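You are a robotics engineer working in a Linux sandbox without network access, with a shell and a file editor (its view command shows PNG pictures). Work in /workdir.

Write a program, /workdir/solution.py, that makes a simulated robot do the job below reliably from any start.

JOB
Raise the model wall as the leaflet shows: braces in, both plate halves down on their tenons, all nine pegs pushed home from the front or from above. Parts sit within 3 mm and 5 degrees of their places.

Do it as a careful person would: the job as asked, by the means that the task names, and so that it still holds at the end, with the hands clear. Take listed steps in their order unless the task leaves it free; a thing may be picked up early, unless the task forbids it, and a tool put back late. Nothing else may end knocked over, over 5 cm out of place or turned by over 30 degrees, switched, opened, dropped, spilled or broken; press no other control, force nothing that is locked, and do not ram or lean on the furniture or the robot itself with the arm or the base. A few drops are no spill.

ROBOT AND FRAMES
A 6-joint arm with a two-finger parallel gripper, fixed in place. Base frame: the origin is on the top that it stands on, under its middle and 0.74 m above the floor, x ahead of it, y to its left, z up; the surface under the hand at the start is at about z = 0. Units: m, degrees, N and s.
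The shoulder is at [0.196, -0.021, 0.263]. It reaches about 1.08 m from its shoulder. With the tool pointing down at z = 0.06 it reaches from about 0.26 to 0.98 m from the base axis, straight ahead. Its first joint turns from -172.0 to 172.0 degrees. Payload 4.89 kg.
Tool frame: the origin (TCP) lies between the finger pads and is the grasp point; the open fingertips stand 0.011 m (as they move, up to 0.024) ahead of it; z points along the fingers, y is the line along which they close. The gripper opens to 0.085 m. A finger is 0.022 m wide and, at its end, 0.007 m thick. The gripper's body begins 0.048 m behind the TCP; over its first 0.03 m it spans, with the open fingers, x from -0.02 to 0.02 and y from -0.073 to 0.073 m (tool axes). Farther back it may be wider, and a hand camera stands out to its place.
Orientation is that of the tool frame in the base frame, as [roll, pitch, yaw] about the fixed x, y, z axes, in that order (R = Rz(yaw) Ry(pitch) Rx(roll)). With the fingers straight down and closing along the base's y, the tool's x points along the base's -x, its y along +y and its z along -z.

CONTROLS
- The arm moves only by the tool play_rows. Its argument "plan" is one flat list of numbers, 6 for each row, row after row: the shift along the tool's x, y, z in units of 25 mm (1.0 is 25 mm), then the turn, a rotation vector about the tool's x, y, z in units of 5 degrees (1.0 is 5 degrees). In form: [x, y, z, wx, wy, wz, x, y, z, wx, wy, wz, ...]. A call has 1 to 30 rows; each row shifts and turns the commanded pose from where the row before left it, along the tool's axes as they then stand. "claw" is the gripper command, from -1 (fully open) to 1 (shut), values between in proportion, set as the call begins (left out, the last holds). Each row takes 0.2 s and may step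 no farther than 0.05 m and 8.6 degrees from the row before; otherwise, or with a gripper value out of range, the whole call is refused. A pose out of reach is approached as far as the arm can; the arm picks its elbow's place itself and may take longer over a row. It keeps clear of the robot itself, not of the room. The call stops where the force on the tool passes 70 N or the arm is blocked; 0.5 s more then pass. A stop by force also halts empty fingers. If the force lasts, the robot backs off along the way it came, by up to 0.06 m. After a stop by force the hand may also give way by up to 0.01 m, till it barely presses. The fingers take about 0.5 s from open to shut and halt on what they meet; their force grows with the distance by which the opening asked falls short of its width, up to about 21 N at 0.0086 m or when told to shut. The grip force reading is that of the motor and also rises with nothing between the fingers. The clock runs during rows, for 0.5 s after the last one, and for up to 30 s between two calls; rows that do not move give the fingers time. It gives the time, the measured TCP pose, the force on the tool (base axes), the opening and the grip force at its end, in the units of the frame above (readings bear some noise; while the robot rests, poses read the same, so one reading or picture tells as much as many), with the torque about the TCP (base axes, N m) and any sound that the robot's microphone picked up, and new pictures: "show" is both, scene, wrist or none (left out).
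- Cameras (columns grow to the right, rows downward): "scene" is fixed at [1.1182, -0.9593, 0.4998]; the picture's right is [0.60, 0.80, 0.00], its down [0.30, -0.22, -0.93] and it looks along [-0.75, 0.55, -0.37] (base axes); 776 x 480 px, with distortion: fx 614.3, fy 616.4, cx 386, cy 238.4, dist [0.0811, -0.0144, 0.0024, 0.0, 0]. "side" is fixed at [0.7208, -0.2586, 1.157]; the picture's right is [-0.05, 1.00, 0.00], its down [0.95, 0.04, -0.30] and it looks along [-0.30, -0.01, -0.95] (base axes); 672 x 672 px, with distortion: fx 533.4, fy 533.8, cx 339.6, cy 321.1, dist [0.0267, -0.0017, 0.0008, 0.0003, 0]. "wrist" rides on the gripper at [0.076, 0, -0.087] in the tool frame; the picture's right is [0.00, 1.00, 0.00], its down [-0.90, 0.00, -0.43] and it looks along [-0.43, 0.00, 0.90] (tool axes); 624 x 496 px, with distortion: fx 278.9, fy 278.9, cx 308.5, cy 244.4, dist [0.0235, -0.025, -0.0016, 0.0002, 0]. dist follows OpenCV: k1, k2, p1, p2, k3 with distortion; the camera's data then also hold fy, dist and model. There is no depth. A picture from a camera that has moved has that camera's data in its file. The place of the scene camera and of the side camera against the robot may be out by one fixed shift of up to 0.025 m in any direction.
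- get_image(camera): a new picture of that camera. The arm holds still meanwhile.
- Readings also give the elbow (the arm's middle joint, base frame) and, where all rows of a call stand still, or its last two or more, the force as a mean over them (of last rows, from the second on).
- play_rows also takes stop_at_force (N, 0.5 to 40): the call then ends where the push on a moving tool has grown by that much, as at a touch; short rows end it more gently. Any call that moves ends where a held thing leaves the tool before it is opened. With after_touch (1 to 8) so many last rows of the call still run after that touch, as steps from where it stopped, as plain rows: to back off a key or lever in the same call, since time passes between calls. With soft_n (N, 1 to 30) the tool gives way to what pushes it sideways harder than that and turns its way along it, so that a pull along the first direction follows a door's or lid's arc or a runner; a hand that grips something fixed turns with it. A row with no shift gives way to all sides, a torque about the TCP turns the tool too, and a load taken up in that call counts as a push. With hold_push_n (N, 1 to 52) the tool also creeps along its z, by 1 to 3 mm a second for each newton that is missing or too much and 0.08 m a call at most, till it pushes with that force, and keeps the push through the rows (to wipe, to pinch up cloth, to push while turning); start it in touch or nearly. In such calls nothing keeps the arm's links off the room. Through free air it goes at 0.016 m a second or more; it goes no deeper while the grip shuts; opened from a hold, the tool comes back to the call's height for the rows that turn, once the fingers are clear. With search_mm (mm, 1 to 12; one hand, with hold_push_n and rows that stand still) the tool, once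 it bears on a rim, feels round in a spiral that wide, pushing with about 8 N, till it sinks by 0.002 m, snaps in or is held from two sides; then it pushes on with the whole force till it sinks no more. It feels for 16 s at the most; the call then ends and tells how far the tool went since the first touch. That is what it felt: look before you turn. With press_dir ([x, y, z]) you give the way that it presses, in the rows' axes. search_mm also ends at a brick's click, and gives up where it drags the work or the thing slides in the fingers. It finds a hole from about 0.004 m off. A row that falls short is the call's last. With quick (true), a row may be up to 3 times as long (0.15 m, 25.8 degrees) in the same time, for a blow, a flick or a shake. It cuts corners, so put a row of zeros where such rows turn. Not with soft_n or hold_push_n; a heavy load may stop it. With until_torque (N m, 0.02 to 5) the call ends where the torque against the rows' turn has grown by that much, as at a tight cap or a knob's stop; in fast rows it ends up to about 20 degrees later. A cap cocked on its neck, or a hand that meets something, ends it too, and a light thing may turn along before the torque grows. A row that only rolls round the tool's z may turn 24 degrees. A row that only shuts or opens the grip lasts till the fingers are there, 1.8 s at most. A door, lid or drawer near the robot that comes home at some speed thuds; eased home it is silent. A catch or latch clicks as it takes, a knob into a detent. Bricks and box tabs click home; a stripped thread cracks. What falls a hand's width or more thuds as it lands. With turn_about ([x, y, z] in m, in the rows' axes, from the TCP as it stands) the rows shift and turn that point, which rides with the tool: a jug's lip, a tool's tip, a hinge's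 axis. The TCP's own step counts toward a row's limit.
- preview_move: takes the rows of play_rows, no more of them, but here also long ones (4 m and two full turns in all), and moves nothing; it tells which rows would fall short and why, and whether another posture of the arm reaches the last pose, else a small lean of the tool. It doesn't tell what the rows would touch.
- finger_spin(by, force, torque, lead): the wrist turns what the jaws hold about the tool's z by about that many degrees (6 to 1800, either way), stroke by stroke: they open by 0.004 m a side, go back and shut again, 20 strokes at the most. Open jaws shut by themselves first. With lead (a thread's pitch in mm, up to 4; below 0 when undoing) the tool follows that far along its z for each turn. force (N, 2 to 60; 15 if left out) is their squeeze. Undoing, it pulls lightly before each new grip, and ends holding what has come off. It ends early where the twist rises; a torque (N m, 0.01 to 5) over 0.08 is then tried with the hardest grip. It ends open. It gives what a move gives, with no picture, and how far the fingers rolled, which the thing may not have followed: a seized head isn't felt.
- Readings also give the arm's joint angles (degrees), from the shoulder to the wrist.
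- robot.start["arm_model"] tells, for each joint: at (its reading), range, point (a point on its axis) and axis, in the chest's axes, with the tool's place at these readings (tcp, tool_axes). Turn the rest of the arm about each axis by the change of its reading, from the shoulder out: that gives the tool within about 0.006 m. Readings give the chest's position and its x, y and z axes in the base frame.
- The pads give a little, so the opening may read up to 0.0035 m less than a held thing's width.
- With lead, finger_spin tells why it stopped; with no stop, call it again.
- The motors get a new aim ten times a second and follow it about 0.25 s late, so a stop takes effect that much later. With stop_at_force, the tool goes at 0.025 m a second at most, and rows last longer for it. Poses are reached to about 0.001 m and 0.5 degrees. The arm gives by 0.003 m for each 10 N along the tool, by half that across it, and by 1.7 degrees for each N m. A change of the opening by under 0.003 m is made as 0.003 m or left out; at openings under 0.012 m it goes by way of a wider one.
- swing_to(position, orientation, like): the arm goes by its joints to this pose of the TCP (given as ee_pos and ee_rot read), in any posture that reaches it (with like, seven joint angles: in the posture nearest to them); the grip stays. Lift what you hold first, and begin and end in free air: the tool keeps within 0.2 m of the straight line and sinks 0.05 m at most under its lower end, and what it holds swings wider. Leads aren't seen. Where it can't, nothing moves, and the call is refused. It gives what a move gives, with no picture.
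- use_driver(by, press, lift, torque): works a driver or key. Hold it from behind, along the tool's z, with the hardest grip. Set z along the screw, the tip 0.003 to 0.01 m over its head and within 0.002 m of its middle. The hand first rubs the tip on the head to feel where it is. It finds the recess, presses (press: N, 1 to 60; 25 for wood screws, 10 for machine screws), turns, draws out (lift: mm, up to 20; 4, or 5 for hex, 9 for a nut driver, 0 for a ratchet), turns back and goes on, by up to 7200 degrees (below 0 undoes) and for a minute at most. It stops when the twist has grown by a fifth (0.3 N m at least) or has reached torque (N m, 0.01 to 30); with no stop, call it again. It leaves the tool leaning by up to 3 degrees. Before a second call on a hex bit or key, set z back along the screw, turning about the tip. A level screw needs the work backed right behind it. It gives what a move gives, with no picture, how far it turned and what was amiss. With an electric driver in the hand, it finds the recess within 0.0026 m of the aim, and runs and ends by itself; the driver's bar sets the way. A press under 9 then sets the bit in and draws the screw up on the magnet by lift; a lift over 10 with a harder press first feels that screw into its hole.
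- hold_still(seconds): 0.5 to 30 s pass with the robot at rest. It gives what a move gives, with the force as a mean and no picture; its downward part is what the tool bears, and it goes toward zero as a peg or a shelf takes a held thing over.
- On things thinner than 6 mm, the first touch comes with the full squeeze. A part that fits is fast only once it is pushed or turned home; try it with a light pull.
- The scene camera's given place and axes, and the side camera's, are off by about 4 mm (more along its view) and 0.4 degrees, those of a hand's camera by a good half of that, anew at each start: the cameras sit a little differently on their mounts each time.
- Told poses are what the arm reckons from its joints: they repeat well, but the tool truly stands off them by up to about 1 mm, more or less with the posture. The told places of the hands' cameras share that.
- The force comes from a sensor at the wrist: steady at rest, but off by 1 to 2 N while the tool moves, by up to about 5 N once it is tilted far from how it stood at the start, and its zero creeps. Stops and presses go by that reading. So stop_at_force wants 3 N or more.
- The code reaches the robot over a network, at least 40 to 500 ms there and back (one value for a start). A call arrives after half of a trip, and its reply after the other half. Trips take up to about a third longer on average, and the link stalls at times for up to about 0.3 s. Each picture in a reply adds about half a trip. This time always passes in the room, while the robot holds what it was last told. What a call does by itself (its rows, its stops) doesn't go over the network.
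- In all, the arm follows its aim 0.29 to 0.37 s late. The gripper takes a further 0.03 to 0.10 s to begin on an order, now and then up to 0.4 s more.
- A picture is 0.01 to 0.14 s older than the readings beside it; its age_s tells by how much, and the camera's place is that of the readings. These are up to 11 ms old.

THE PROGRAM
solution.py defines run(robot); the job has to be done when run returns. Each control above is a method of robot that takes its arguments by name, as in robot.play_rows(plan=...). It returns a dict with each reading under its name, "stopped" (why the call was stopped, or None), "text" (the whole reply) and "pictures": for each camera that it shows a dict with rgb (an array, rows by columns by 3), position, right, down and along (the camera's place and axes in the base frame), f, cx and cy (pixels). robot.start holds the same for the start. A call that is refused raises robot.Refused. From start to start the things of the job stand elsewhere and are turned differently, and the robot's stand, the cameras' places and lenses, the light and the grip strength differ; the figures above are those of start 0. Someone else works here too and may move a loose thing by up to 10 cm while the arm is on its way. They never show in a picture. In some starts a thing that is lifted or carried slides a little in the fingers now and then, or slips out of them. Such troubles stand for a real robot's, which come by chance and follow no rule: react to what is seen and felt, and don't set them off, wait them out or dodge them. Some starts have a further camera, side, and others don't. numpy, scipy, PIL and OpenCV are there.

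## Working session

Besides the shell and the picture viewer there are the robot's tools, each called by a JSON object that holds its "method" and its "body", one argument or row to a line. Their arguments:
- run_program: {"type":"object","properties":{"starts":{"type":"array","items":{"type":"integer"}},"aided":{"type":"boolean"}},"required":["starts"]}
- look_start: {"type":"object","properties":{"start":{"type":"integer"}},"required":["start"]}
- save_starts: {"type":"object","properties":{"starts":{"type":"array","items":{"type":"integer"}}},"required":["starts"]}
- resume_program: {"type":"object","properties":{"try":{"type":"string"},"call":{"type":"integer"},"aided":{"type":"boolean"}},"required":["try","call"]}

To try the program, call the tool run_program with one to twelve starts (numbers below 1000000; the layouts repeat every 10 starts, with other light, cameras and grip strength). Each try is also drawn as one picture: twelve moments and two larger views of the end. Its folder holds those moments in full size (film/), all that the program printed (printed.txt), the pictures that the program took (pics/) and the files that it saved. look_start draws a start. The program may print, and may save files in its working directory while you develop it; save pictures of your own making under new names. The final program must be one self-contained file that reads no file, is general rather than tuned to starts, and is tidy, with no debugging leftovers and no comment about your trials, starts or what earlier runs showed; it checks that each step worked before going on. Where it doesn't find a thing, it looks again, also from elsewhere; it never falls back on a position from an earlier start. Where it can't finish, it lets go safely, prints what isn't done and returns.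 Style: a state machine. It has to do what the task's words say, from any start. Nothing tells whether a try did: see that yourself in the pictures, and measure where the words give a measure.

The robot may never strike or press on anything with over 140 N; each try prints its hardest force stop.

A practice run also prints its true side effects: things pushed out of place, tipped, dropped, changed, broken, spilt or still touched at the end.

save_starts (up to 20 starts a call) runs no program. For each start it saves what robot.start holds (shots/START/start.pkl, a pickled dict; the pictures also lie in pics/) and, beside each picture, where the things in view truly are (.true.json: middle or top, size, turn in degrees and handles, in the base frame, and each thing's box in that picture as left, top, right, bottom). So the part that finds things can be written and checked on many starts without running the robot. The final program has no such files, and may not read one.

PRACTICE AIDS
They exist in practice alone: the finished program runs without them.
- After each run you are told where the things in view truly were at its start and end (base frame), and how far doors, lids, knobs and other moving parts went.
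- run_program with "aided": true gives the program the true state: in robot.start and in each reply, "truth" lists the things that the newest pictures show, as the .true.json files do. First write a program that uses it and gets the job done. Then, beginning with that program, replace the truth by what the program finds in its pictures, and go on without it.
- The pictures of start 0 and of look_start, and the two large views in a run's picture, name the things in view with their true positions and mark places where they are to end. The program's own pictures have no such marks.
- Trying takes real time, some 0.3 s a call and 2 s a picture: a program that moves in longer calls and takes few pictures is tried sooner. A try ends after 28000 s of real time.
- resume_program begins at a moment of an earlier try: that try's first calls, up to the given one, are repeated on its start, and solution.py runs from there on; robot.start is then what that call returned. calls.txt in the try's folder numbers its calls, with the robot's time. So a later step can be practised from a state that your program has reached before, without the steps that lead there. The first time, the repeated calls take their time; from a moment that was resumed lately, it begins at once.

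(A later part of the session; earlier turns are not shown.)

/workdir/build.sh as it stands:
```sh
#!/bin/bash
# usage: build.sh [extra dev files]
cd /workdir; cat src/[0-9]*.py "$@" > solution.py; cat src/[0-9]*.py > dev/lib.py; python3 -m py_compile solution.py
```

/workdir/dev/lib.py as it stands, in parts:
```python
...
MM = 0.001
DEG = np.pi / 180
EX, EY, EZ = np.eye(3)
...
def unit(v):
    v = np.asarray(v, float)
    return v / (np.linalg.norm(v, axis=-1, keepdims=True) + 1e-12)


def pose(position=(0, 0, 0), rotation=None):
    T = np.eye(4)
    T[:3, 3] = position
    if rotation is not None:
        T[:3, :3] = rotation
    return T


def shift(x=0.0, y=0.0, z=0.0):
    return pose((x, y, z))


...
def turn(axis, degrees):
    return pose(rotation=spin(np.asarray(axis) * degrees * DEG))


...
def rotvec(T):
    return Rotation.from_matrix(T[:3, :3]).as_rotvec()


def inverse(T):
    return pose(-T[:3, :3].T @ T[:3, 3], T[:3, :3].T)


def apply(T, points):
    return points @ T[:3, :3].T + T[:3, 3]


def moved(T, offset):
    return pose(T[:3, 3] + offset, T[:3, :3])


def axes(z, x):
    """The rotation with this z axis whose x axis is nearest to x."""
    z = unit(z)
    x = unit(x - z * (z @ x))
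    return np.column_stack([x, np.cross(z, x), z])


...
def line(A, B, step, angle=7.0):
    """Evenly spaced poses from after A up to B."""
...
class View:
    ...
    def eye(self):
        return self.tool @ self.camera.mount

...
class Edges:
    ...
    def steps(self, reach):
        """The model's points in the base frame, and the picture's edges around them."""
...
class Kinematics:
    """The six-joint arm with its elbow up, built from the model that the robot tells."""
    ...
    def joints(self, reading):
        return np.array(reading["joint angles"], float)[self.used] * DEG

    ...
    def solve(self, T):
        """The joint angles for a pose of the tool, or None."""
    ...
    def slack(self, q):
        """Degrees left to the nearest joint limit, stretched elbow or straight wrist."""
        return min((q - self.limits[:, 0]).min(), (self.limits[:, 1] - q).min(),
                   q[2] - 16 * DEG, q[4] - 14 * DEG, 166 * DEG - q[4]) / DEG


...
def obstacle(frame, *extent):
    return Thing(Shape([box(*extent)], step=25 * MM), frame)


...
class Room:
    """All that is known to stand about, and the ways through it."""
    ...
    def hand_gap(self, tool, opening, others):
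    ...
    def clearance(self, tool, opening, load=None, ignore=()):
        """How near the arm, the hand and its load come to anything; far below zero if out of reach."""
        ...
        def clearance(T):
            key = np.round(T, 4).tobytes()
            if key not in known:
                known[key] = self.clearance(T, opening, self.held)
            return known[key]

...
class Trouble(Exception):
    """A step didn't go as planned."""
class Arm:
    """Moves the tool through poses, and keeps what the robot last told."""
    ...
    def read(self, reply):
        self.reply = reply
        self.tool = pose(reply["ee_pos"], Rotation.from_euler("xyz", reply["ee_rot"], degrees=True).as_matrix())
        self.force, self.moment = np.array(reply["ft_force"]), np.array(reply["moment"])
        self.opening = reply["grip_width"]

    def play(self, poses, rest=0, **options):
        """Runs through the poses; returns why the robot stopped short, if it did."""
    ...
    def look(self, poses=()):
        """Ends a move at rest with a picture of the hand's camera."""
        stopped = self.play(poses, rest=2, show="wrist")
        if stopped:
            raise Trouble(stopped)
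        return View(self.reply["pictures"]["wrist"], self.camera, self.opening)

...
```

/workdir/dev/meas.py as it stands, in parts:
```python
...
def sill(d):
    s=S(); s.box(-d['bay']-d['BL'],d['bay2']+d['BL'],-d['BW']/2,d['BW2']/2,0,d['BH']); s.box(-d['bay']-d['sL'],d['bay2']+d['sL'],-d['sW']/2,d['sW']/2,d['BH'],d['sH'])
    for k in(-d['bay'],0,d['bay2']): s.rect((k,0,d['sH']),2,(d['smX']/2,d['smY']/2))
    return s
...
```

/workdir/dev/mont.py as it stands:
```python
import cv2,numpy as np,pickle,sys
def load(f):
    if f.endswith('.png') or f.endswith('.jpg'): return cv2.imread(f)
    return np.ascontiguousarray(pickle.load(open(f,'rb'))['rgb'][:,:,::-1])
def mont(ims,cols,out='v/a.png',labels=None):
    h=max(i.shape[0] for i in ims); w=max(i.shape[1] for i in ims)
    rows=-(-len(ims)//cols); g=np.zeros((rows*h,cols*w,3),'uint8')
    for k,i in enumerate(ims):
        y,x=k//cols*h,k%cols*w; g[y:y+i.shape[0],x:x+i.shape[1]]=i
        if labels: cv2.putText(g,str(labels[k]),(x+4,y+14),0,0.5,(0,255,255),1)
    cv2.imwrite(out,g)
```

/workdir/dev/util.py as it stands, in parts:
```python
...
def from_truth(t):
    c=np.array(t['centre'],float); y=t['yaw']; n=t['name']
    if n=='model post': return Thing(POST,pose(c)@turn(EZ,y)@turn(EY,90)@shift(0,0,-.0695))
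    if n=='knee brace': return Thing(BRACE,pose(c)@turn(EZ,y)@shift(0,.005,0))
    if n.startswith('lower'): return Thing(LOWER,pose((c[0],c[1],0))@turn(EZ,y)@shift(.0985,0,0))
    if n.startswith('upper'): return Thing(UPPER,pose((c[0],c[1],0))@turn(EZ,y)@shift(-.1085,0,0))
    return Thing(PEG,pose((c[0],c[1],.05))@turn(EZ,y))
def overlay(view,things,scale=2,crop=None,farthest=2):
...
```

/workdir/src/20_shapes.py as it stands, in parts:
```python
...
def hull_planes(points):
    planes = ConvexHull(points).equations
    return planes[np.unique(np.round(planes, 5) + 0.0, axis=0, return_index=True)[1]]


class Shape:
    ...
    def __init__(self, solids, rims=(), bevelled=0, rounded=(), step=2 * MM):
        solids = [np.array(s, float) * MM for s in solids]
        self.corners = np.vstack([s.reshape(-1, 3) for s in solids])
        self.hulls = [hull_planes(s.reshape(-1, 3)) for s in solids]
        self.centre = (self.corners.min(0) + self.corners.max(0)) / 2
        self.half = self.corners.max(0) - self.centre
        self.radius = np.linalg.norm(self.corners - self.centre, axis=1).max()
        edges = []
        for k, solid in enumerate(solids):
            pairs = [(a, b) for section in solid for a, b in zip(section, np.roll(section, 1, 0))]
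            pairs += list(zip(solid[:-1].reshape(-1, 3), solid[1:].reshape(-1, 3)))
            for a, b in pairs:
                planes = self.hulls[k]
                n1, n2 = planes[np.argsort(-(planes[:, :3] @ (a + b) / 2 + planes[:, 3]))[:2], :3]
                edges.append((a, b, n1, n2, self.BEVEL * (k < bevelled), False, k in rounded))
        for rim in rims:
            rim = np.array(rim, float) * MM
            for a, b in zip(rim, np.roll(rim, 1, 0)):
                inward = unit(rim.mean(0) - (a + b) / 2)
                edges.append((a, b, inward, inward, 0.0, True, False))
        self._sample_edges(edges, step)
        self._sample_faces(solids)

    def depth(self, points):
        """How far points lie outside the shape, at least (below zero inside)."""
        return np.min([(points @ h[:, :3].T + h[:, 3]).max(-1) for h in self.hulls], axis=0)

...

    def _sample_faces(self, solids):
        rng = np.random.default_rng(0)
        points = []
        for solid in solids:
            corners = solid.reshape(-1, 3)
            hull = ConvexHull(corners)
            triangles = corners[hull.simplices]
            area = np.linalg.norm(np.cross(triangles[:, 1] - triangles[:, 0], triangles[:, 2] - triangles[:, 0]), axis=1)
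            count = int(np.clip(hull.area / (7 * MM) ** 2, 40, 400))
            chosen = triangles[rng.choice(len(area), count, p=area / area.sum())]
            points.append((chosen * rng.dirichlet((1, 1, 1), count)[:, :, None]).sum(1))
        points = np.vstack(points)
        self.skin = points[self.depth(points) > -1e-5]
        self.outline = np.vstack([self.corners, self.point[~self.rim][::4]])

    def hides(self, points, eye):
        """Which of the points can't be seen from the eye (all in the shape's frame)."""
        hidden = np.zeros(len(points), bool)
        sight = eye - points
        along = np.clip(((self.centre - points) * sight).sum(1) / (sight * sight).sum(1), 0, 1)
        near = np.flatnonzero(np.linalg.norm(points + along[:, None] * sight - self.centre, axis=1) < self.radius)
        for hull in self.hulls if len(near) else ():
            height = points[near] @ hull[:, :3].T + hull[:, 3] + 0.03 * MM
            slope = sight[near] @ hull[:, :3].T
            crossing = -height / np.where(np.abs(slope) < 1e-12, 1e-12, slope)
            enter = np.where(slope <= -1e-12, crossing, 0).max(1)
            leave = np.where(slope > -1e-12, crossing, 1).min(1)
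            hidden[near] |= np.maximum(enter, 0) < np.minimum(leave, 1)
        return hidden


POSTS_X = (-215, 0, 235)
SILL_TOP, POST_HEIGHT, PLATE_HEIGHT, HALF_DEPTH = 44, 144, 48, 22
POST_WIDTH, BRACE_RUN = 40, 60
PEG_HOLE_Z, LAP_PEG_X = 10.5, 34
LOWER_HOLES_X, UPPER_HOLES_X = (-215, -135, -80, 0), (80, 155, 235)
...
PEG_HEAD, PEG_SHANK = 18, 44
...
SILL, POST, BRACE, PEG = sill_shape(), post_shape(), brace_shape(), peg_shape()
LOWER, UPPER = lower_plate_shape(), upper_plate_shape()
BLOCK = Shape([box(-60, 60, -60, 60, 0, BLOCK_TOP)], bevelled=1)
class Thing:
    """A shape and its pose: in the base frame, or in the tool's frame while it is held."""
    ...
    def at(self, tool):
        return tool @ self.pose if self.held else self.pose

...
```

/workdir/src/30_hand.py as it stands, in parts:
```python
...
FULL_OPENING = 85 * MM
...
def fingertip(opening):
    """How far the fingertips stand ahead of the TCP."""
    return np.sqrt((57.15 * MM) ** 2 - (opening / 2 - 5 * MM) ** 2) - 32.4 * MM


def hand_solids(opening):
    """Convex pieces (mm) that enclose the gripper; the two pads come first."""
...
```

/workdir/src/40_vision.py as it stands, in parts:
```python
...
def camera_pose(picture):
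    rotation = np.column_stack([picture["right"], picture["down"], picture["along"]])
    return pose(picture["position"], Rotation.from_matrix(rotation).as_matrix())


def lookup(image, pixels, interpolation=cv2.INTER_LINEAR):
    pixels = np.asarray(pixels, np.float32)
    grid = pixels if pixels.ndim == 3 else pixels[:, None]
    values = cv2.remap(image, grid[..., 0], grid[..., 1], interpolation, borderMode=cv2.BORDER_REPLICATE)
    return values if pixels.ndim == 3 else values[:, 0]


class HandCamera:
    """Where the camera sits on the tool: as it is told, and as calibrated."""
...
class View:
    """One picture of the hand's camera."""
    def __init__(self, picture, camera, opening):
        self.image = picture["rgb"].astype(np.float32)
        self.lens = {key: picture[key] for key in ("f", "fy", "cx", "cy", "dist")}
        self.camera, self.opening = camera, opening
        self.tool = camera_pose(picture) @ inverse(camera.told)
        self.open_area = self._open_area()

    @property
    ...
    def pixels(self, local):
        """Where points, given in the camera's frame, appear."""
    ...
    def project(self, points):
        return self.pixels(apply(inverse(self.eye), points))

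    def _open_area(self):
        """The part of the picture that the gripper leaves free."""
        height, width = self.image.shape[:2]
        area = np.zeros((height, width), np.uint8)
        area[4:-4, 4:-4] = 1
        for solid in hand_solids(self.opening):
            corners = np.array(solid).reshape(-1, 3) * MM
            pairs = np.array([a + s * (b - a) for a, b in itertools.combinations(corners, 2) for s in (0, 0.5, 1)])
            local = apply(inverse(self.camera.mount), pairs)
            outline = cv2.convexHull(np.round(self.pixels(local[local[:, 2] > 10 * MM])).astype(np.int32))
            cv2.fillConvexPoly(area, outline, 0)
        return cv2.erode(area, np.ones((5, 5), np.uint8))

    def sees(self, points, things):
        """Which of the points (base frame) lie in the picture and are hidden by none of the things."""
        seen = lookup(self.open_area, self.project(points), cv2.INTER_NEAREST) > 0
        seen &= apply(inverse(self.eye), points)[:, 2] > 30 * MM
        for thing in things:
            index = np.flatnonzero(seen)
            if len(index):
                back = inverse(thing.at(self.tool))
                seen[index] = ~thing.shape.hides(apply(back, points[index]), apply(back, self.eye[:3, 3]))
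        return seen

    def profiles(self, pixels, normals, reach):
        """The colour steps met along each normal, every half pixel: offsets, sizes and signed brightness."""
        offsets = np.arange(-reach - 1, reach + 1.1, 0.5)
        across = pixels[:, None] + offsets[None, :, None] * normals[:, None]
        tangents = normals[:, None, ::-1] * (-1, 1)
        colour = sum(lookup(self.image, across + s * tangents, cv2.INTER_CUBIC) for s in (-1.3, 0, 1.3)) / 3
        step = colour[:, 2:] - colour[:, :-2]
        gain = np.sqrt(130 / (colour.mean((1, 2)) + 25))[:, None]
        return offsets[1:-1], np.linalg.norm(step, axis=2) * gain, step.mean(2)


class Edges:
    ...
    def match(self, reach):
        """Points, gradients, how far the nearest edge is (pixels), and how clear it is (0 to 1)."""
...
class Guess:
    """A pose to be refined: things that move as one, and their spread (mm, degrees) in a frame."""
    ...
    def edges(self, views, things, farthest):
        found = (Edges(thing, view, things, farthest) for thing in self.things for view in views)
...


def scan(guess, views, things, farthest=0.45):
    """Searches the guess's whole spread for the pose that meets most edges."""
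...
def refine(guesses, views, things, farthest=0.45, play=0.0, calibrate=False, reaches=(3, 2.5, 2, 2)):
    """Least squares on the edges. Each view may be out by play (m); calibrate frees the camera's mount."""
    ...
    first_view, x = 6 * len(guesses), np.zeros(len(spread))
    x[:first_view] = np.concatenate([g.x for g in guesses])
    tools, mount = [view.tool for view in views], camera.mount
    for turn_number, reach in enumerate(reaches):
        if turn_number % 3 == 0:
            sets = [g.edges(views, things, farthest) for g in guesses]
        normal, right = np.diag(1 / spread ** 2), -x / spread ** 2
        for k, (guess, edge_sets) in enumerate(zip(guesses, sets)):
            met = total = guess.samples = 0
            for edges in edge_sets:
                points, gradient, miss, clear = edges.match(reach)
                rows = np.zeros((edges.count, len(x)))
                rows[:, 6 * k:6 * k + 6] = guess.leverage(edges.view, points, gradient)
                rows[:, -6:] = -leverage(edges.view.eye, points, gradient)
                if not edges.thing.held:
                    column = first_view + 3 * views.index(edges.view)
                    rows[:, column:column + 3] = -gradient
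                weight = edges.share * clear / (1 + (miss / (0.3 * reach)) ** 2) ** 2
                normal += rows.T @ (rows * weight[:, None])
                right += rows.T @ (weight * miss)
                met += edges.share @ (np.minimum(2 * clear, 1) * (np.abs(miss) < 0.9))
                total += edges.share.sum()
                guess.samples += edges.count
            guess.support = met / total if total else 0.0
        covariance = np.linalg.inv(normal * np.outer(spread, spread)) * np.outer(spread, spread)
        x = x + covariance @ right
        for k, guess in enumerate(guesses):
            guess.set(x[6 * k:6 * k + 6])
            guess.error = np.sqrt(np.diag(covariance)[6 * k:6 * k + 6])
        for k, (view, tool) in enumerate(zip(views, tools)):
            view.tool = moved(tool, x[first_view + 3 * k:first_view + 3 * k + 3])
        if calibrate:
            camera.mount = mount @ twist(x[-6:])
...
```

```bash
cd /workdir && cat > src/65_plan.py <<'EOF'

# ---------------------------------------------------------------- the leaflet's steps and the grips

class Place:
    """A part's seat in the wall's frame, the way in, how deep that is, and the places that take it."""

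    def __init__(self, name, shape, seat, way, travel, hosts=()):
        self.name, self.shape, self.seat = name, shape, seat
        self.way, self.travel, self.hosts = way, travel * MM, hosts
        self.part, self.home, self.failures = None, False, 0


def leaflet():
    """The places, in the order of the leaflet's steps."""
    shoulder = SILL_TOP + POST_HEIGHT
    posts = [Place(f"{name} post", POST, shift(x * MM, 0, SILL_TOP * MM), -EZ, 26)
             for name, x in zip(("left", "middle", "right"), POSTS_X)]
    braces = []
    for number, (k, side) in enumerate(((0, 1), (1, -1), (1, 1), (2, -1)), 1):
        centre = np.array([POSTS_X[k] + side * (POST_WIDTH + BRACE_RUN) / 2, 0, shoulder - BRACE_RUN / 2]) * MM
        seat = pose(centre, axes(side * EY, side * EX + EZ))
        braces.append(Place(f"brace {number}", BRACE, seat, -side * EX, 18.5, [posts[k]]))
    lower = Place("lower plate half", LOWER, shift(z=shoulder * MM), -EZ, 21, posts[:2] + braces[:2])
    upper = Place("upper plate half", UPPER, shift(z=shoulder * MM), -EZ, 21, posts[2:] + braces[2:] + [lower])
    holes = [(upper, (s * LAP_PEG_X, 0, PLATE_HEIGHT), EZ) for s in (-1, 1)]
    holes += [(plate, (x, -HALF_DEPTH, PEG_HOLE_Z), -EY) for plate, row in ((lower, LOWER_HOLES_X), (upper, UPPER_HOLES_X)) for x in row]
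    pegs = [Place(f"peg {number}", PEG, plate.seat @ pose(np.array(mouth) * MM, axes(out, EX)), -out, PEG_SHANK, [plate])
            for number, (plate, mouth, out) in enumerate(holes, 1)]
    return posts + braces + [lower, upper] + pegs


class Grip:
    """The tool's pose in a part's frame, the width held, and how much less it is liked than the best."""

    def __init__(self, centre, z, x, depth, width, cost):
        self.width, self.cost = width * MM, cost
        self.pose = pose(np.array(centre) * MM, axes(z, x)) @ shift(z=depth * MM - fingertip(self.width))


def leaning(z, towards, degrees):
    return np.cos(degrees * DEG) * np.array(z) + np.sin(degrees * DEG) * np.array(towards)


def post_grips():
    for side, lean, height in itertools.product((EX, -EX, EY, -EY), (45, 35, 55), (70, 55, 90, 110)):
        yield Grip((0, 0, height), leaning(-side, -EZ, lean), -EZ, 12, 44 if side[0] else 40,
                   abs(lean - 45) / 10 + abs(height - 70) / 15)


def brace_grips():
    for face, end, along in itertools.product((1, -1), (1, -1), (0, 6, 12)):
        yield Grip((-end * along, 0, 0), -face * EZ, end * EX, 6.5, 21, abs(along - 6) / 6)


def plate_grips(balance):
    for end, offset, lean in itertools.product((1, -1), (0, -12, 12, -25, 25), (0, 15, -15)):
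        yield Grip((balance + offset, 0, PLATE_HEIGHT), leaning(-EZ, EX, lean), end * EX, 30, 44, abs(offset) / 10 + abs(lean) / 10)


def peg_grips():
    for angle in range(0, 360, 45):
        yield Grip((0, 0, PEG_HEAD), -EZ, leaning(EX, EY, angle), 14, 12.8, 0)


GRIPS = {POST: list(post_grips()), BRACE: list(brace_grips()), PEG: list(peg_grips()),
         LOWER: list(plate_grips(-119)), UPPER: list(plate_grips(128))}
SYMMETRIES = {POST: [np.eye(4), turn(EZ, 180)], BRACE: [np.eye(4), turn(EY, 180)], LOWER: [np.eye(4)], UPPER: [np.eye(4)],
              PEG: [turn(EZ, angle) for angle in range(0, 360, 45)]}

EOF
./build.sh; cat > dev/t3.py <<'EOF'
from util import *
s=pickle.load(open('shots/0/start.pkl','rb')); K=Kinematics(s); room=Room(K)
truth=json.load(open(glob.glob('shots/0/pics/*side.true.json')[0]))['things']
W=pose((.27,-.26,0))@turn(EZ,90); B=pose((.24,.167,0))@turn(EZ,94)
room.things=[from_truth(t) for t in truth[:9]]+[Thing(SILL,W),Thing(BLOCK,B)]+[Thing(PEG,B@shift(i*.04,j*.04,.05)) for i in(-1,0,1) for j in (-1,0,1)]
room.fixtures.append(obstacle(W,-580,-20,170,400,0,290))
used=[]
for p in leaflet():
    part=[t for t in room.things if t.shape is p.shape and t not in used][0]; used.append(part)
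    t0=time.time(); res=[]
    for gi,g in enumerate(GRIPS[p.shape]):
        c=room.clearance(part.pose@g.pose,g.width+0.014,ignore=[part]); c2=room.hand_gap(part.pose@g.pose,g.width+0.014,[part])
        if c<0.001: continue
        for si,S in enumerate(SYMMETRIES[p.shape]):
            T=W@p.seat@S@g.pose
            d=room.clearance(T,g.width+0.008,ignore=[part])
            if d>0: res.append((g.cost,gi,si,round(c*1e3,1),round(c2*1e3,1),round(d*1e3,1),round(K.slack(K.solve(part.pose@g.pose))),round(K.slack(K.solve(T))),np.round((inverse(W)@T)[:3,2],1).tolist(),np.round((inverse(W)@T)[:3,0],1).tolist()))
    res.sort(); print(p.name,len(res),round(time.time()-t0,2))
    for r in res[:(8 if p.shape is BRACE else 4)]: print('   ',*r)
    part.pose=W@p.seat
EOF
export OMP_NUM_THREADS=1 OPENBLAS_NUM_THREADS=1; python3 dev/t3.py
```

```text
left post 0 0.08
middle post 8 0.05
    0.0 12 0 5.6 2.0 30.8 30 2 [0.7, 0.0, -0.7] [-0.7, -0.0, -0.7]
    1.0 13 0 5.6 2.3 21.6 29 2 [0.7, 0.0, -0.7] [-0.7, -0.0, -0.7]
    1.0 20 0 5.7 -1.4 37.3 27 3 [0.6, -0.0, -0.8] [-0.8, -0.0, -0.6]
    1.3333333333333333 14 0 5.6 3.2 30.8 31 2 [0.7, 0.0, -0.7] [-0.7, -0.0, -0.7]
right post 20 0.07
    0.0 12 0 5.6 2.0 40.0 25 8 [0.7, 0.0, -0.7] [-0.7, -0.0, -0.7]
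    0.0 12 1 5.6 2.0 40.0 25 2 [-0.7, 0.0, -0.7] [0.7, -0.0, -0.7]
    1.0 13 0 5.6 2.3 37.6 26 8 [0.7, 0.0, -0.7] [-0.7, -0.0, -0.7]
    1.0 13 1 5.6 2.3 27.6 26 1 [-0.7, 0.0, -0.7] [0.7, -0.0, -0.7]
brace 1 5 0.05
    0.0 1 1 3.6 3.6 9.0 23 22 [-0.0, 1.0, -0.0] [-0.7, -0.0, -0.7]
    0.0 4 1 3.6 3.6 1.0 22 21 [-0.0, 1.0, -0.0] [0.7, 0.0, 0.7]
    1.0 0 1 3.6 3.6 4.0 23 22 [-0.0, 1.0, -0.0] [-0.7, -0.0, -0.7]
    1.0 2 1 3.6 3.6 9.7 24 22 [-0.0, 1.0, -0.0] [-0.7, -0.0, -0.7]
    1.0 3 1 3.6 3.6 4.0 23 22 [-0.0, 1.0, -0.0] [0.7, 0.0, 0.7]
brace 2 5 0.05
    0.0 1 0 3.6 3.6 1.0 10 29 [0.0, 1.0, 0.0] [-0.7, 0.0, 0.7]
    0.0 4 0 3.6 3.6 9.0 10 29 [0.0, 1.0, 0.0] [0.7, -0.0, -0.7]
    1.0 0 0 3.6 3.6 4.0 10 29 [0.0, 1.0, 0.0] [-0.7, 0.0, 0.7]
    1.0 3 0 3.6 3.6 4.0 10 29 [0.0, 1.0, 0.0] [0.7, -0.0, -0.7]
    1.0 5 0 3.6 3.6 9.7 10 28 [0.0, 1.0, 0.0] [0.7, -0.0, -0.7]
brace 3 5 0.04
    0.0 1 1 3.6 3.6 9.0 23 37 [-0.0, 1.0, -0.0] [-0.7, -0.0, -0.7]
    0.0 4 1 3.6 3.6 1.0 24 36 [-0.0, 1.0, -0.0] [0.7, 0.0, 0.7]
    1.0 0 1 3.6 3.6 4.0 24 37 [-0.0, 1.0, -0.0] [-0.7, -0.0, -0.7]
    1.0 2 1 3.6 3.6 9.7 23 38 [-0.0, 1.0, -0.0] [-0.7, -0.0, -0.7]
    1.0 3 1 3.6 3.6 4.0 24 37 [-0.0, 1.0, -0.0] [0.7, 0.0, 0.7]
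brace 4 5 0.03
    0.0 1 0 3.6 3.6 1.0 26 51 [0.0, 1.0, 0.0] [-0.7, 0.0, 0.7]
    0.0 4 0 3.6 3.6 9.0 26 40 [0.0, 1.0, 0.0] [0.7, -0.0, -0.7]
    1.0 0 0 3.6 3.6 4.0 26 51 [0.0, 1.0, 0.0] [-0.7, 0.0, 0.7]
    1.0 3 0 3.6 3.6 4.0 26 40 [0.0, 1.0, 0.0] [0.7, -0.0, -0.7]
    1.0 5 0 3.6 3.6 9.7 26 40 [0.0, 1.0, 0.0] [0.7, -0.0, -0.7]
lower plate half 18 0.08
    0.0 0 0 17.3 7.0 17.1 68 38 [0.0, 0.0, -1.0] [1.0, -0.0, 0.0]
    0.0 15 0 17.3 7.0 17.1 68 6 [0.0, 0.0, -1.0] [-1.0, 0.0, 0.0]
    1.2 3 0 17.8 7.0 17.0 68 40 [0.0, 0.0, -1.0] [1.0, -0.0, 0.0]
    1.2 6 0 9.8 7.0 17.3 68 37 [0.0, 0.0, -1.0] [1.0, -0.0, 0.0]
upper plate half 14 0.06
    1.2 3 0 4.3 7.0 20.2 49 18 [0.0, 0.0, -1.0] [1.0, -0.0, 0.0]
    1.2 18 0 4.3 7.0 20.2 49 18 [0.0, 0.0, -1.0] [-1.0, 0.0, 0.0]
    1.5 1 0 17.2 7.0 19.5 41 23 [0.3, -0.0, -1.0] [1.0, 0.0, 0.3]
    1.5 16 0 17.2 7.0 19.5 41 14 [0.3, -0.0, -1.0] [-1.0, -0.0, -0.3]
peg 1 0 0.13
peg 2 0 0.0
peg 3 0 0.0
peg 4 49 0.12
    0 0 0 4.6 7.0 4.2 5 26 [0.0, 1.0, 0.0] [1.0, -0.0, 0.0]
    0 0 1 4.6 7.0 4.2 5 26 [0.0, 1.0, 0.0] [0.7, -0.0, 0.7]
    0 0 2 4.6 7.0 4.2 5 26 [0.0, 1.0, 0.0] [0.0, 0.0, 1.0]
    0 0 3 4.6 7.0 4.2 5 26 [0.0, 1.0, 0.0] [-0.7, 0.0, 0.7]
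peg 5 0 0.0
peg 6 0 0.0
peg 7 56 0.14
    0 0 0 4.6 7.0 4.2 9 42 [0.0, 1.0, 0.0] [1.0, -0.0, 0.0]
    0 0 1 4.6 7.0 4.2 9 42 [0.0, 1.0, 0.0] [0.7, -0.0, 0.7]
    0 0 2 4.6 7.0 4.2 9 42 [0.0, 1.0, 0.0] [0.0, 0.0, 1.0]
    0 0 3 4.6 7.0 4.2 9 42 [0.0, 1.0, 0.0] [-0.7, 0.0, 0.7]
peg 8 56 0.14
    0 0 0 4.6 7.0 4.2 4 49 [0.0, 1.0, 0.0] [1.0, -0.0, 0.0]
    0 0 1 4.6 7.0 4.2 4 49 [0.0, 1.0, 0.0] [0.7, -0.0, 0.7]
    0 0 2 4.6 7.0 4.2 4 49 [0.0, 1.0, 0.0] [0.0, 0.0, 1.0]
    0 0 3 4.6 7.0 4.2 4 49 [0.0, 1.0, 0.0] [-0.7, 0.0, 0.7]
peg 9 0 0.0
```

```bash
cd /workdir && cat > dev/t4.py <<'EOF'
from util import *
ims=[]
for i in (0,1,5,7,8,11,13,16,18):
    s=pickle.load(open(f'shots/{i}/start.pkl','rb')); im=s['pictures']['wrist']['rgb'].astype(np.float32)
    b=cv2.GaussianBlur(im,(0,0),0.8)
    c=np.log((b[...,0]+8)/(b[...,2]+8))
    v=cv2.applyColorMap(np.clip((c+0.3)/1.3*255,0,255).astype(np.uint8),cv2.COLORMAP_TURBO)
    ims+=[cv2.resize(np.ascontiguousarray(im[:,:,::-1].astype(np.uint8)),(312,248),interpolation=cv2.INTER_AREA),cv2.resize(v,(312,248),interpolation=cv2.INTER_AREA)]
mont(ims,6)
EOF
export OMP_NUM_THREADS=1 OPENBLAS_NUM_THREADS=1; python3 dev/t4.py
```

```text
(no output)
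```

View /workdir/v/a.png

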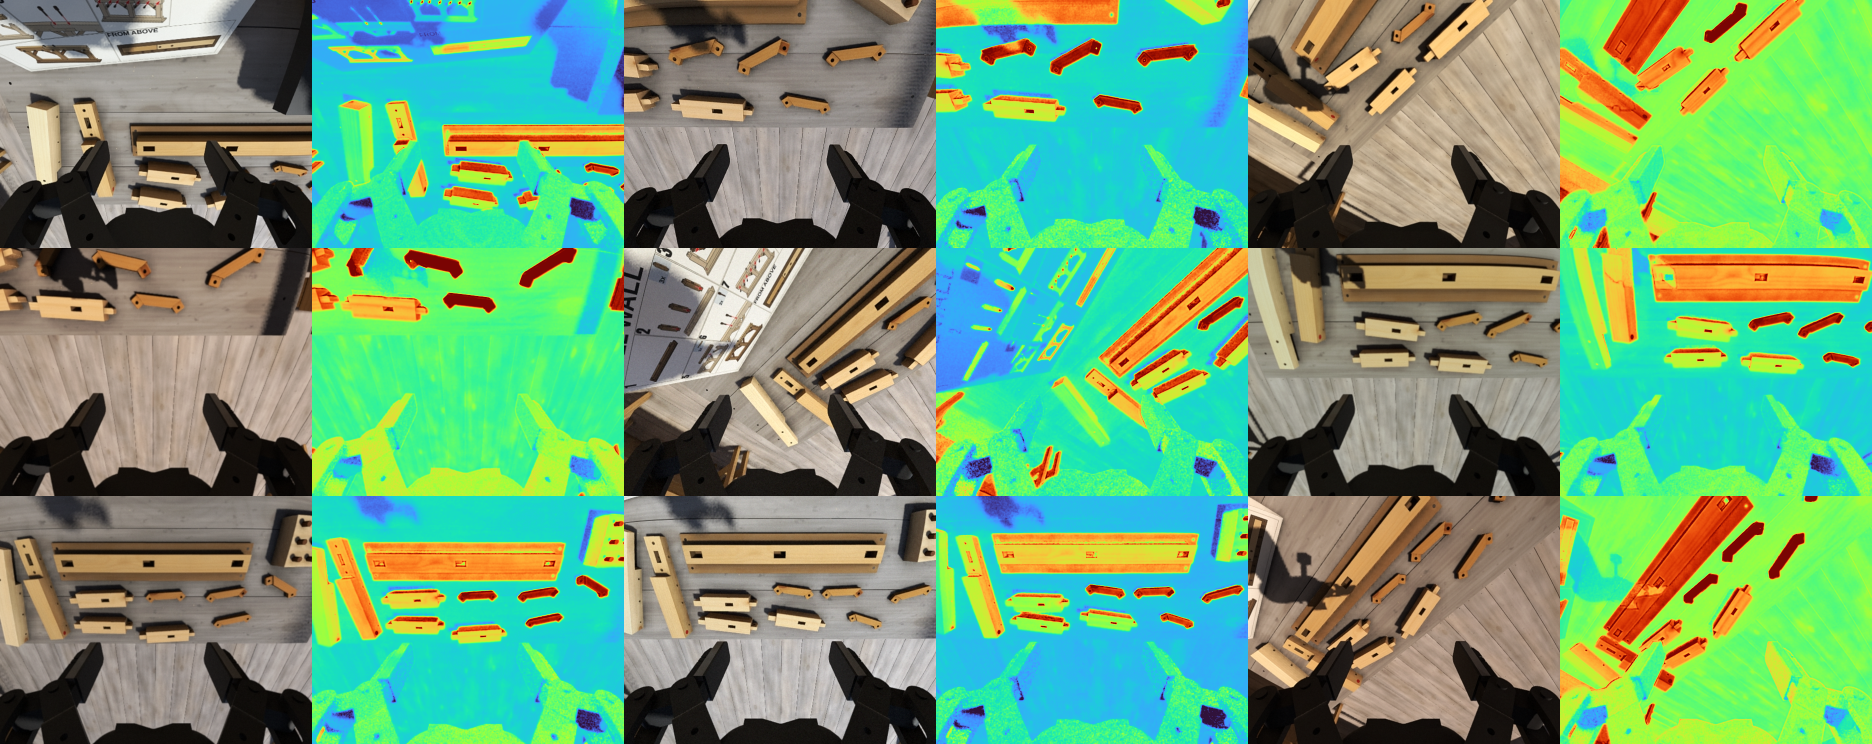

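```bash
cd /workdir && python3 - <<'EOF'
p='/workdir/src/40_vision.py'; s=open(p).read()
a=s.index('        self.open_area = self._open_area()'); 
s=s.replace('''        self.open_area = self._open_area()
''','''        self.open_area = np.pad(np.ones(np.array(self.image.shape[:2]) - 8, np.uint8), 4)
        self.open_area = self.without([apply(self.tool, np.reshape(s, (-1, 3)) * MM) for s in hand_solids(opening)])
''')
a=s.index('    def _open_area'); b=s.index('    def sees')
s=s[:a]+'''    def without(self, solids):
        """The open part of the picture, less what these convex solids (their corners) cover."""
        area = self.open_area.copy()
        for corners in solids:
            local = apply(inverse(self.eye), np.linspace(corners[:, None], corners[None], 5).reshape(-1, 3))
            local = local[local[:, 2] > 10 * MM]
            if len(local):
                cv2.fillConvexPoly(area, cv2.convexHull(np.round(self.pixels(local)).astype(np.int32)), 0)
        return cv2.erode(area, np.ones((5, 5), np.uint8))

'''+s[b:]
s=s.replace('''            met = total = guess.samples = 0
''','''            met, total, guess.samples = np.zeros(2), np.zeros(2), 0
''').replace('''                met += edges.share @ (np.minimum(2 * clear, 1) * (np.abs(miss) < 0.9))
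                total += edges.share.sum()
''','''                shares = edges.share * np.array([~edges.rim, edges.rim])
                met += shares @ (np.minimum(2 * clear, 1) * (np.abs(miss) < 0.9))
                total += shares.sum(1)
''').replace('''            guess.support = met / total if total else 0.0
''','''            guess.support = (met @ (1, 3)) / (total @ (1, 3) + 1e-9)
''')
open(p,'w').write(s)
p='/workdir/src/20_shapes.py'; s=open(p).read()
s=s.replace('''        self.corners = np.vstack([s.reshape(-1, 3) for s in solids])
        self.hulls = [hull_planes(s.reshape(-1, 3)) for s in solids]
''','''        self.solids = [s.reshape(-1, 3) for s in solids]
        self.corners = np.vstack(self.solids)
        self.hulls = [hull_planes(corners) for corners in self.solids]
''').replace('''        self._sample_faces(solids)
''','''        self.outline = np.vstack([self.corners, self.point[~self.rim][::4]])
''')
a=s.index('    def _sample_faces'); b=s.index('    def hides')
s=s[:a]+s[b:]
open(p,'w').write(s)
EOF
cat > src/45_finder.py <<'EOF'

# ---------------------------------------------------------------- finding things on the bench

# For each shape, the sides that it can lie on.
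UNDERSIDES = {SILL: [-EZ], BLOCK: [-EZ], POST: [EX, EY], BRACE: [-EZ, EY, -EY],
              LOWER: [-EZ, EZ, EY, -EY], UPPER: [-EZ, EZ, EY, -EY], PEG: [unit(EX - 0.085 * EZ), EZ]}


def resting(shape, underside):
    """The pose of a shape that lies on this side over the origin."""
    T = pose(rotation=axes(-underside, np.roll(underside, 1)).T)
    return moved(T, -np.append(apply(T, shape.centre)[:2], apply(T, shape.corners)[:, 2].min()))


def warmth(view):
    """How much redder than blue each pixel is: wood stands out from the grey bench by it."""
    smooth = cv2.GaussianBlur(view.image, (0, 0), 0.7)
    return np.log((smooth[..., 0] + 8) / (smooth[..., 2] + 8))


class Finder:
    """Searches a patch of the bench for wood of a given outline, then tries the edges there."""

    def __init__(self, views, known, frame, extent, cell):
        self.views, self.known, self.frame, self.cell = views, list(known), frame, cell
        x0, x1, y0, y1 = extent
        self.grid = np.stack(np.meshgrid(np.arange(x0, x1, cell), np.arange(y0, y1, cell), [0.0]), -1)[:, :, 0]
        self.woods = []
        for view in views:
            area = view.without([apply(thing.at(view.tool), solid) for thing in known for solid in thing.shape.solids])
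            tint = warmth(view)
            self.woods.append(np.where(area > 0, tint, np.nan).astype(np.float32))
        samples = np.concatenate([tints[np.isfinite(tints)] for tints in self.layers(0.0)] + [[0.0]])
        grey = np.percentile(samples, 40)
        for view, wood in zip(views, self.woods):
            glare = 1 + np.clip((view.image[..., 0] - 200) / 50, 0, 1)
            wood[:] = np.clip(((wood - grey) * glare - 0.17) / 0.08, -1, 1)

    def layers(self, height):
        points = apply(self.frame, self.grid + height * EZ)
        for view, wood in zip(self.views, self.woods):
            ahead = apply(inverse(view.eye), points)[..., 2] > 0.03
            yield np.where(ahead, lookup(wood, view.project(points)), np.nan)

    def matches(self, shape, underside):
        """Scores and poses where the shape's cross-section fits what all views show to be wood."""
        rest = resting(shape, underside)
        top = apply(rest, shape.corners)[:, 2].max()
        height = top * {SILL: 0.2, LOWER: 0.45, PEG: 0.4}.get(shape, 0.7)
        wood = np.nan_to_num(np.fmin.reduce(list(self.layers(height)))).astype(np.float32)
        half = int((shape.radius + 0.012) / self.cell) + 1
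        across = np.arange(-half, half + 1) * self.cell
        outside = shape.depth(apply(inverse(rest), np.stack(np.meshgrid(across, across, [height]), -1)[:, :, 0]))
        inner, band = outside <= 0, (outside > 2 * MM) & (outside < 10 * MM)
        kernel = (0.55 * inner / inner.sum() - 0.45 * band / band.sum()).astype(np.float32)
        yaws = np.arange(0, 360, 3 if shape.radius > 0.14 else 6)
        scores = np.array([cv2.filter2D(wood, -1, cv2.warpAffine(kernel, cv2.getRotationMatrix2D((half, half), -float(yaw), 1),
                                                                kernel.shape), borderType=cv2.BORDER_CONSTANT) for yaw in yaws])
        found, gap = [], int(0.02 / self.cell)
        while len(found) < 14 and scores.max() > 0.4:
            k, row, column = np.unravel_index(scores.argmax(), scores.shape)
            found.append((scores.max(), self.frame @ pose(self.grid[row, column]) @ turn(EZ, yaws[k]) @ rest))
            scores[np.abs((yaws - yaws[k] + 180) % 360 - 180) < 25, max(row - gap, 0):row + gap, max(column - gap, 0):column + gap] = 0
        return found

    def fit(self, shape, T):
        thing = Thing(shape, T)
        guess = Guess([thing], pose(thing.centre), (4, 4, 1.5, 0.3, 0.3, min(6, 0.2 / shape.radius)))
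        views = sorted(self.views, key=lambda view: -view.worth(thing))[:3]
        scan(guess, views, self.known, farthest=1.2)
        refine([guess], views, self.known, farthest=1.2, play=1.5 * MM)
        return guess.support if guess.samples > 30 else 0.0, thing

    def find(self, shape, count=1, fallen=False):
        """Up to count things of this shape, the clearest first; fallen ones may lie on any side."""
        matches = [m for side in UNDERSIDES[shape][:None if fallen else 1] for m in self.matches(shape, side)]
        matches.sort(key=lambda match: -match[0])
        fits = []
        for score, T in matches[:6 + 3 * count]:
            if not any(overlap(Thing(shape, T), other) for other in self.known):
                support, thing = self.fit(shape, T)
                if support > 0.5:
                    fits.append((support + 0.3 * score, thing))
        found = []
        for _, thing in sorted(fits, key=lambda fit: -fit[0]):
            if len(found) < count and not any(overlap(thing, other) for other in found):
                found.append(thing)
        self.known += found
        return found


def overlap(a, b):
    """Whether two things would take up the same room."""
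    if a.held or b.held:
        return False
    core = np.vstack([solid.mean(0) + s * (solid - solid.mean(0)) for solid in a.shape.solids for s in (0, 0.3, 0.6)])
    return (b.shape.depth(apply(inverse(b.pose) @ a.pose, core)) < 0).mean() > 0.2

EOF
python3 - <<'EOF'
p='/workdir/src/40_vision.py'; s=open(p).read()
s=s.replace('''    def profiles(''','''    def worth(self, thing):
        """How well the view shows a thing: whole and near is best."""
        points = apply(thing.at(self.tool), thing.shape.outline)
        return self.sees(points, ()).mean() ** 2 / np.linalg.norm(points.mean(0) - self.eye[:3, 3])

    def profiles(''')
open(p,'w').write(s)
EOF
./build.sh; cat > dev/t5.py <<'EOF'
from util import *
ims=[]
for i in (0,1,5,8,11,13,16,18):
    s=pickle.load(open(f'shots/{i}/start.pkl','rb'))
    T=pose(s['ee_pos'],Rotation.from_euler('xyz',s['ee_rot'],degrees=True).as_matrix())
    cam=HandCamera(inverse(T)@camera_pose(s['pictures']['wrist']))
    v=View(s['pictures']['wrist'],cam,FULL_OPENING)
    if i==0: v=View(pickle.load(open('runs/003_start0/all.pkl','rb')),cam,FULL_OPENING)
    t=time.time()
    f=Finder([v],[],pose(),(-0.1,0.9,-0.9,0.7),0.005); th=f.find(SILL); t1=time.time()-t
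    if th:
        W=th[0].pose; f=Finder([v],th,W,(-.7,.65,-.4,.3),0.003)
        for sh,n in ((BLOCK,1),(LOWER,1),(UPPER,1),(POST,3),(BRACE,4)): th=th+f.find(sh,n)
        print(i,W[:3,3],np.degrees(np.arctan2(W[1,0],W[0,0])),len(th),round(t1,1),round(time.time()-t,1))
    ims.append(overlay(v,th,1,(0,0,624,400)))
mont(ims,3)
EOF
export OMP_NUM_THREADS=1 OPENBLAS_NUM_THREADS=1; python3 dev/t5.py
```

```text
0 [ 0.267 -0.26  -0.002] 90.03794182766937 9 2.7 7.8
8 [0.412 0.044 0.   ] 135.05510034053418 7 2.1 6.6
11 [ 0.322 -0.26  -0.001] 90.10159575243843 7 2.3 7.9
13 [ 0.317 -0.262  0.002] 89.93758485242425 10 2.4 7.6
16 [ 0.32  -0.26   0.001] 90.0975730895485 10 2.4 8.0
18 [0.409 0.042 0.001] 135.05909939840635 6 2.3 7.3
```

View /workdir/v/a.png

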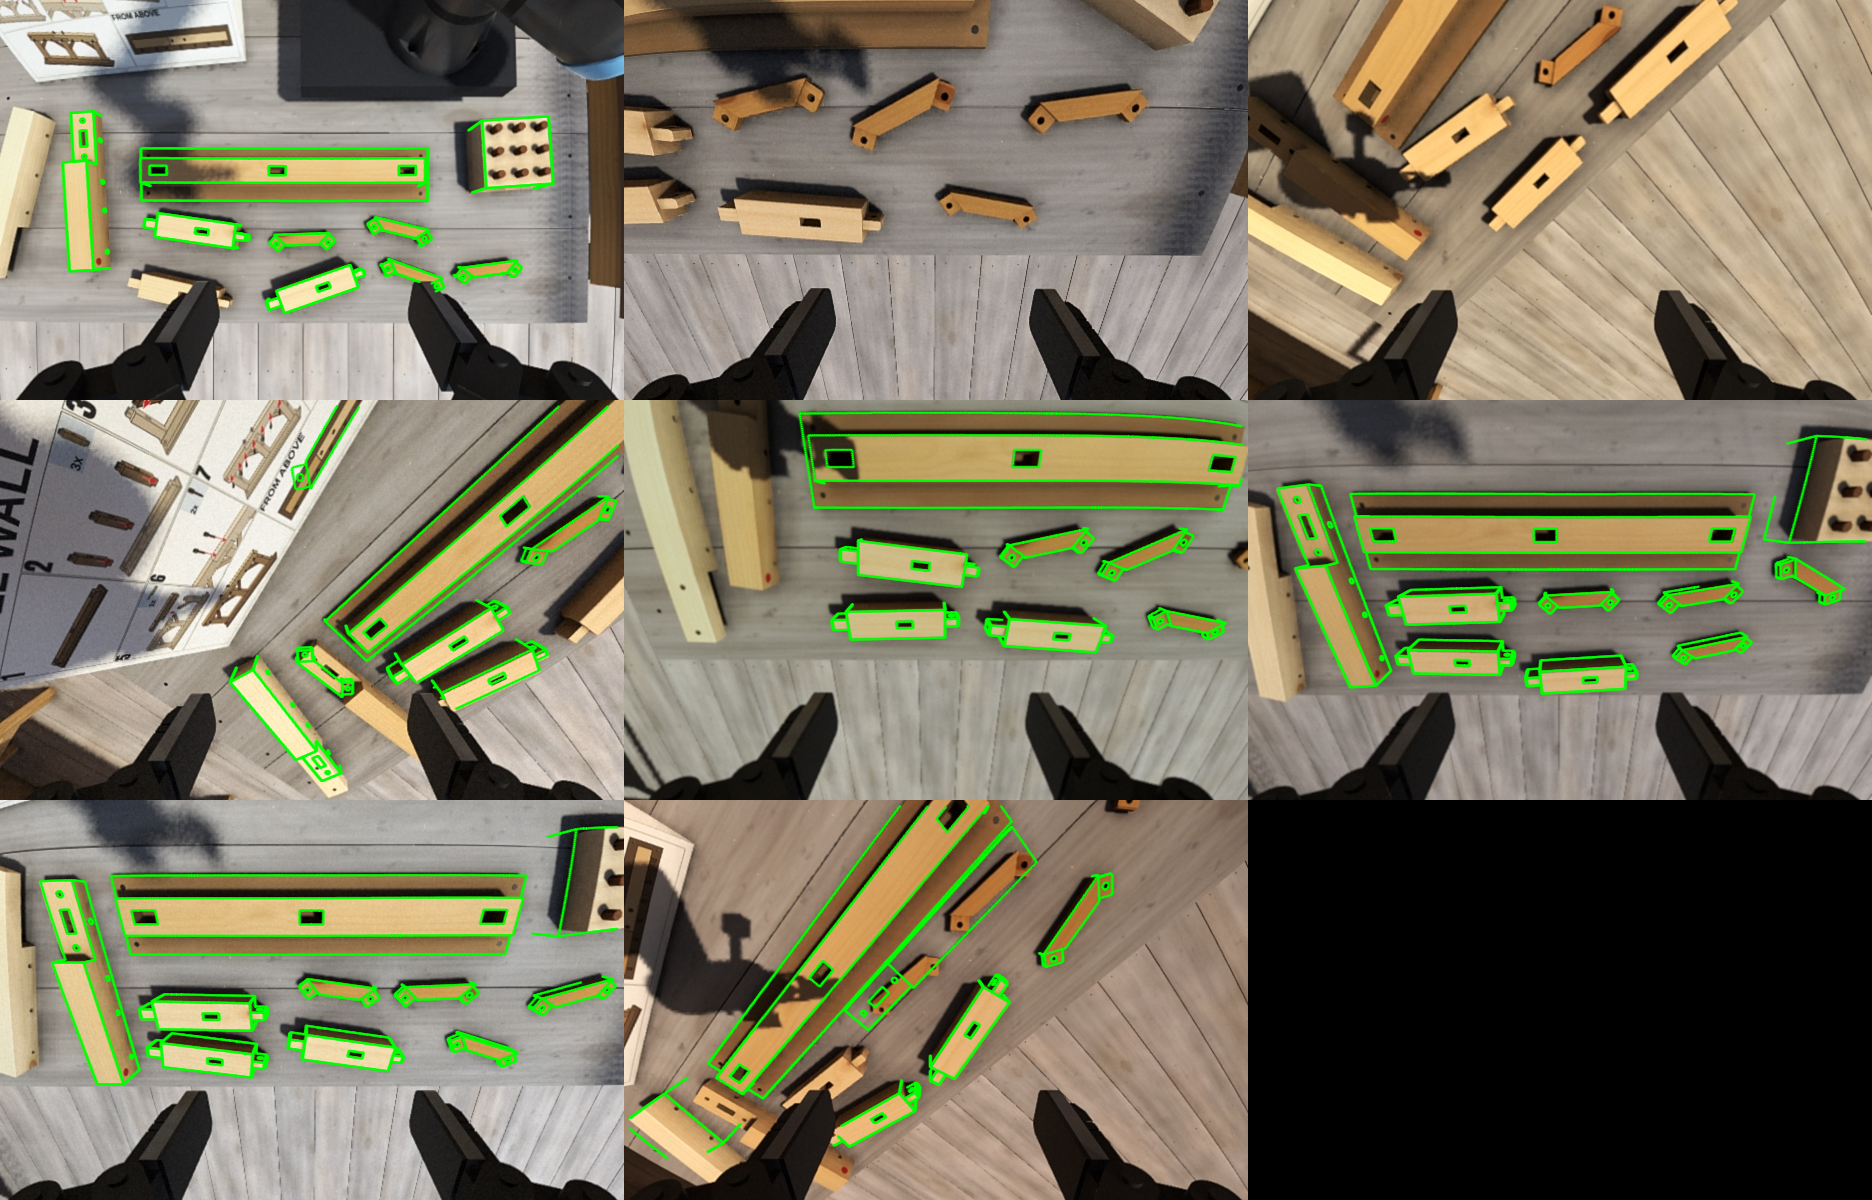

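```bash
cd /workdir && cat > src/80_bench.py <<'EOF'

# ---------------------------------------------------------------- looking about and getting about

BENCH = (-0.72, 0.66, -0.42, 0.3)


class Bench:
    """The arm in the room: it travels, looks, and keeps the room's things up to date."""

    def __init__(self, robot):
        self.arm = Arm(robot)
        self.room = Room(self.arm.kinematics)
        self.sill = self.block = None

    def route(self, goal):
        return self.room.route(self.arm.aim, goal, self.arm.opening)

    def travel(self, goal):
        """Goes to the goal by a clear route and takes a picture there."""
        poses = self.route(goal)
        if poses is None:
            raise Trouble("no clear route")
        return self.arm.look(poses)

    def viewpoints(self, target, distance, sight, heading):
        """Poses of the tool that show the target, with their cost.

        The camera should look along sight, with its picture's bottom towards heading (None: any way).
        """
        kinematics = self.arm.kinematics
        here = kinematics.joints(self.arm.reply)
        outward = unit((target - kinematics.base) * (1, 1, 0))
        upright = axes(sight, (outward if heading is None else heading) - 0.3 * EZ)
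        leans = [(0, 0)] + [(size, way) for size in (12, 25, 40) for way in range(0, 360, 60)]
        for (size, way), roll, farther in itertools.product(leans, (0, 20, -20, 45, -45, 90, -90, 135, -135), (1, 1.25)):
            frame = pose(target, upright) @ turn(leaning(EX, EY, way), size) @ turn(EZ, roll - 90)
            tool = frame @ shift(z=-distance * farther) @ turn(EX, -14) @ inverse(self.arm.camera.mount)
            q = kinematics.solve(tool)
            if q is not None and kinematics.slack(q) > 8:
                yield size / 12 + abs(roll) / (200 if heading is None else 25) + 8 * (farther - 1) + np.abs(q - here).max(), tool

    def view(self, target, distance, sight=-EZ, heading=None):
        """A picture of the target from the best place that the arm can get to."""
        options = sorted(self.viewpoints(target, distance, unit(sight), heading), key=lambda option: option[0])
        clear = (tool for _, tool in options if self.room.clearance(tool, self.arm.opening, self.room.held) > 0.025)
        for tool in itertools.islice(clear, 6):
            poses = self.route(tool)
            if poses is not None:
                return self.arm.look(poses)
        raise Trouble("no place to look from")

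    def wall_view(self, point, distance, sight=-EZ, heading=-EY):
        """The same, with all of it given in the wall's frame."""
        wall = self.sill.pose
        return self.view(apply(wall, np.array(point)), distance, wall[:3, :3] @ sight,
                         None if heading is None else wall[:3, :3] @ heading)

    def find_sill(self):
        arm, base = self.arm, self.arm.kinematics.base
        arm.play(line(arm.aim, moved(arm.aim, max(0.0, 0.42 - arm.aim[2, 3]) * EZ), 0.04), claw=-1.0)
        for bearing in (-20, 20, -55, 55, 0, -85, 90):
            target = base * (1, 1, 0) + 0.4 * leaning(EX, EY, bearing)
            view = self.view(target, 0.58, heading=unit(target - base))
            found = Finder([view], [], pose(target), (-0.45, 0.45, -0.45, 0.45), 5 * MM).find(SILL)
            if found and view.sees(apply(found[0].pose, SILL.outline), ()).mean() > 0.8:
                self.sill = found[0]
                self.room.things = [self.sill]
                self.room.fixtures.append(obstacle(self.sill.pose, -580, -20, 170, 400, 0, 290))
                return view
        raise Trouble("the sill is nowhere to be seen")

    def calibrate(self):
        """Finds where the camera truly sits, from views of the sill from all sides."""
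        stations = [(-0.12, EX * 0.6, -EX), (-0.1, EY * 0.7, -EY), (-0.08, -EX * 0.6, EX), (0.0, -EY * 0.3, -EY), (0.1, EY * 0.5, -EX)]
        views = [self.wall_view((x, 0, 0.04), 0.26, slant - EZ, heading) for x, slant, heading in stations]
        for view in views:
            before = self.sill.pose
            guess = Guess([self.sill], pose(self.sill.centre), (4, 4, 4, 0.3, 0.3, 0.5))
            scan(guess, [view], [])
        guess = Guess([self.sill], pose(self.sill.centre), (5, 5, 1, 0.3, 0.3, 1))
        refine([guess], views, [], play=0.3 * MM, calibrate=True, reaches=(9, 8, 7, 6, 5, 4, 3, 3, 2.5, 2, 2))
        if guess.support < 0.6:
            raise Trouble("the sill doesn't look as it should")
        return views

    def sweep(self):
        return [self.wall_view((x, -0.08, 0), 0.46) for x in (0.4, 0.12, -0.16, -0.44)]

EOF
cat > dev/hooks.py <<'EOF'

# ---- dev hooks
import pickle, time
np.set_printoptions(precision=2, suppress=True, linewidth=200)
LOG = []
_View_init = View.__init__
def _vi(self, picture, camera, opening):
    _View_init(self, picture, camera, opening)
    self.number = len(LOG); LOG.append(1)
    pickle.dump(dict(picture=picture, told=camera.told, mount=camera.mount, opening=opening), open('view%03d.pkl' % self.number, 'wb'))
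View.__init__ = _vi
def six(T):
    return np.concatenate([T[:3, 3] / MM, rotvec(T) / DEG])
EOF
cat > dev/ex6.py <<'EOF'

def run(robot):
    b = Bench(robot)
    t = time.process_time()
    b.find_sill()
    print('sill', six(b.sill.pose), len(LOG), b.arm.reply['t'])
    b.calibrate()
    print('cal', six(inverse(b.arm.camera.told) @ b.arm.camera.mount), six(b.sill.pose), b.arm.reply['t'])
    views = b.sweep()
    f = Finder(views, [b.sill], b.sill.pose, BENCH, 3 * MM)
    for sh, n in ((BLOCK, 1), (LOWER, 1), (UPPER, 1), (POST, 3), (BRACE, 4)):
        b.room.things += f.find(sh, n)
    print(len(b.room.things), b.arm.reply['t'], time.process_time() - t)
    pickle.dump([([SILL, BLOCK, LOWER, UPPER, POST, BRACE].index(t.shape), t.pose) for t in b.room.things], open('things.pkl', 'wb'))
EOF
./build.sh dev/hooks.py dev/ex6.py
```

```text
(no output)
```

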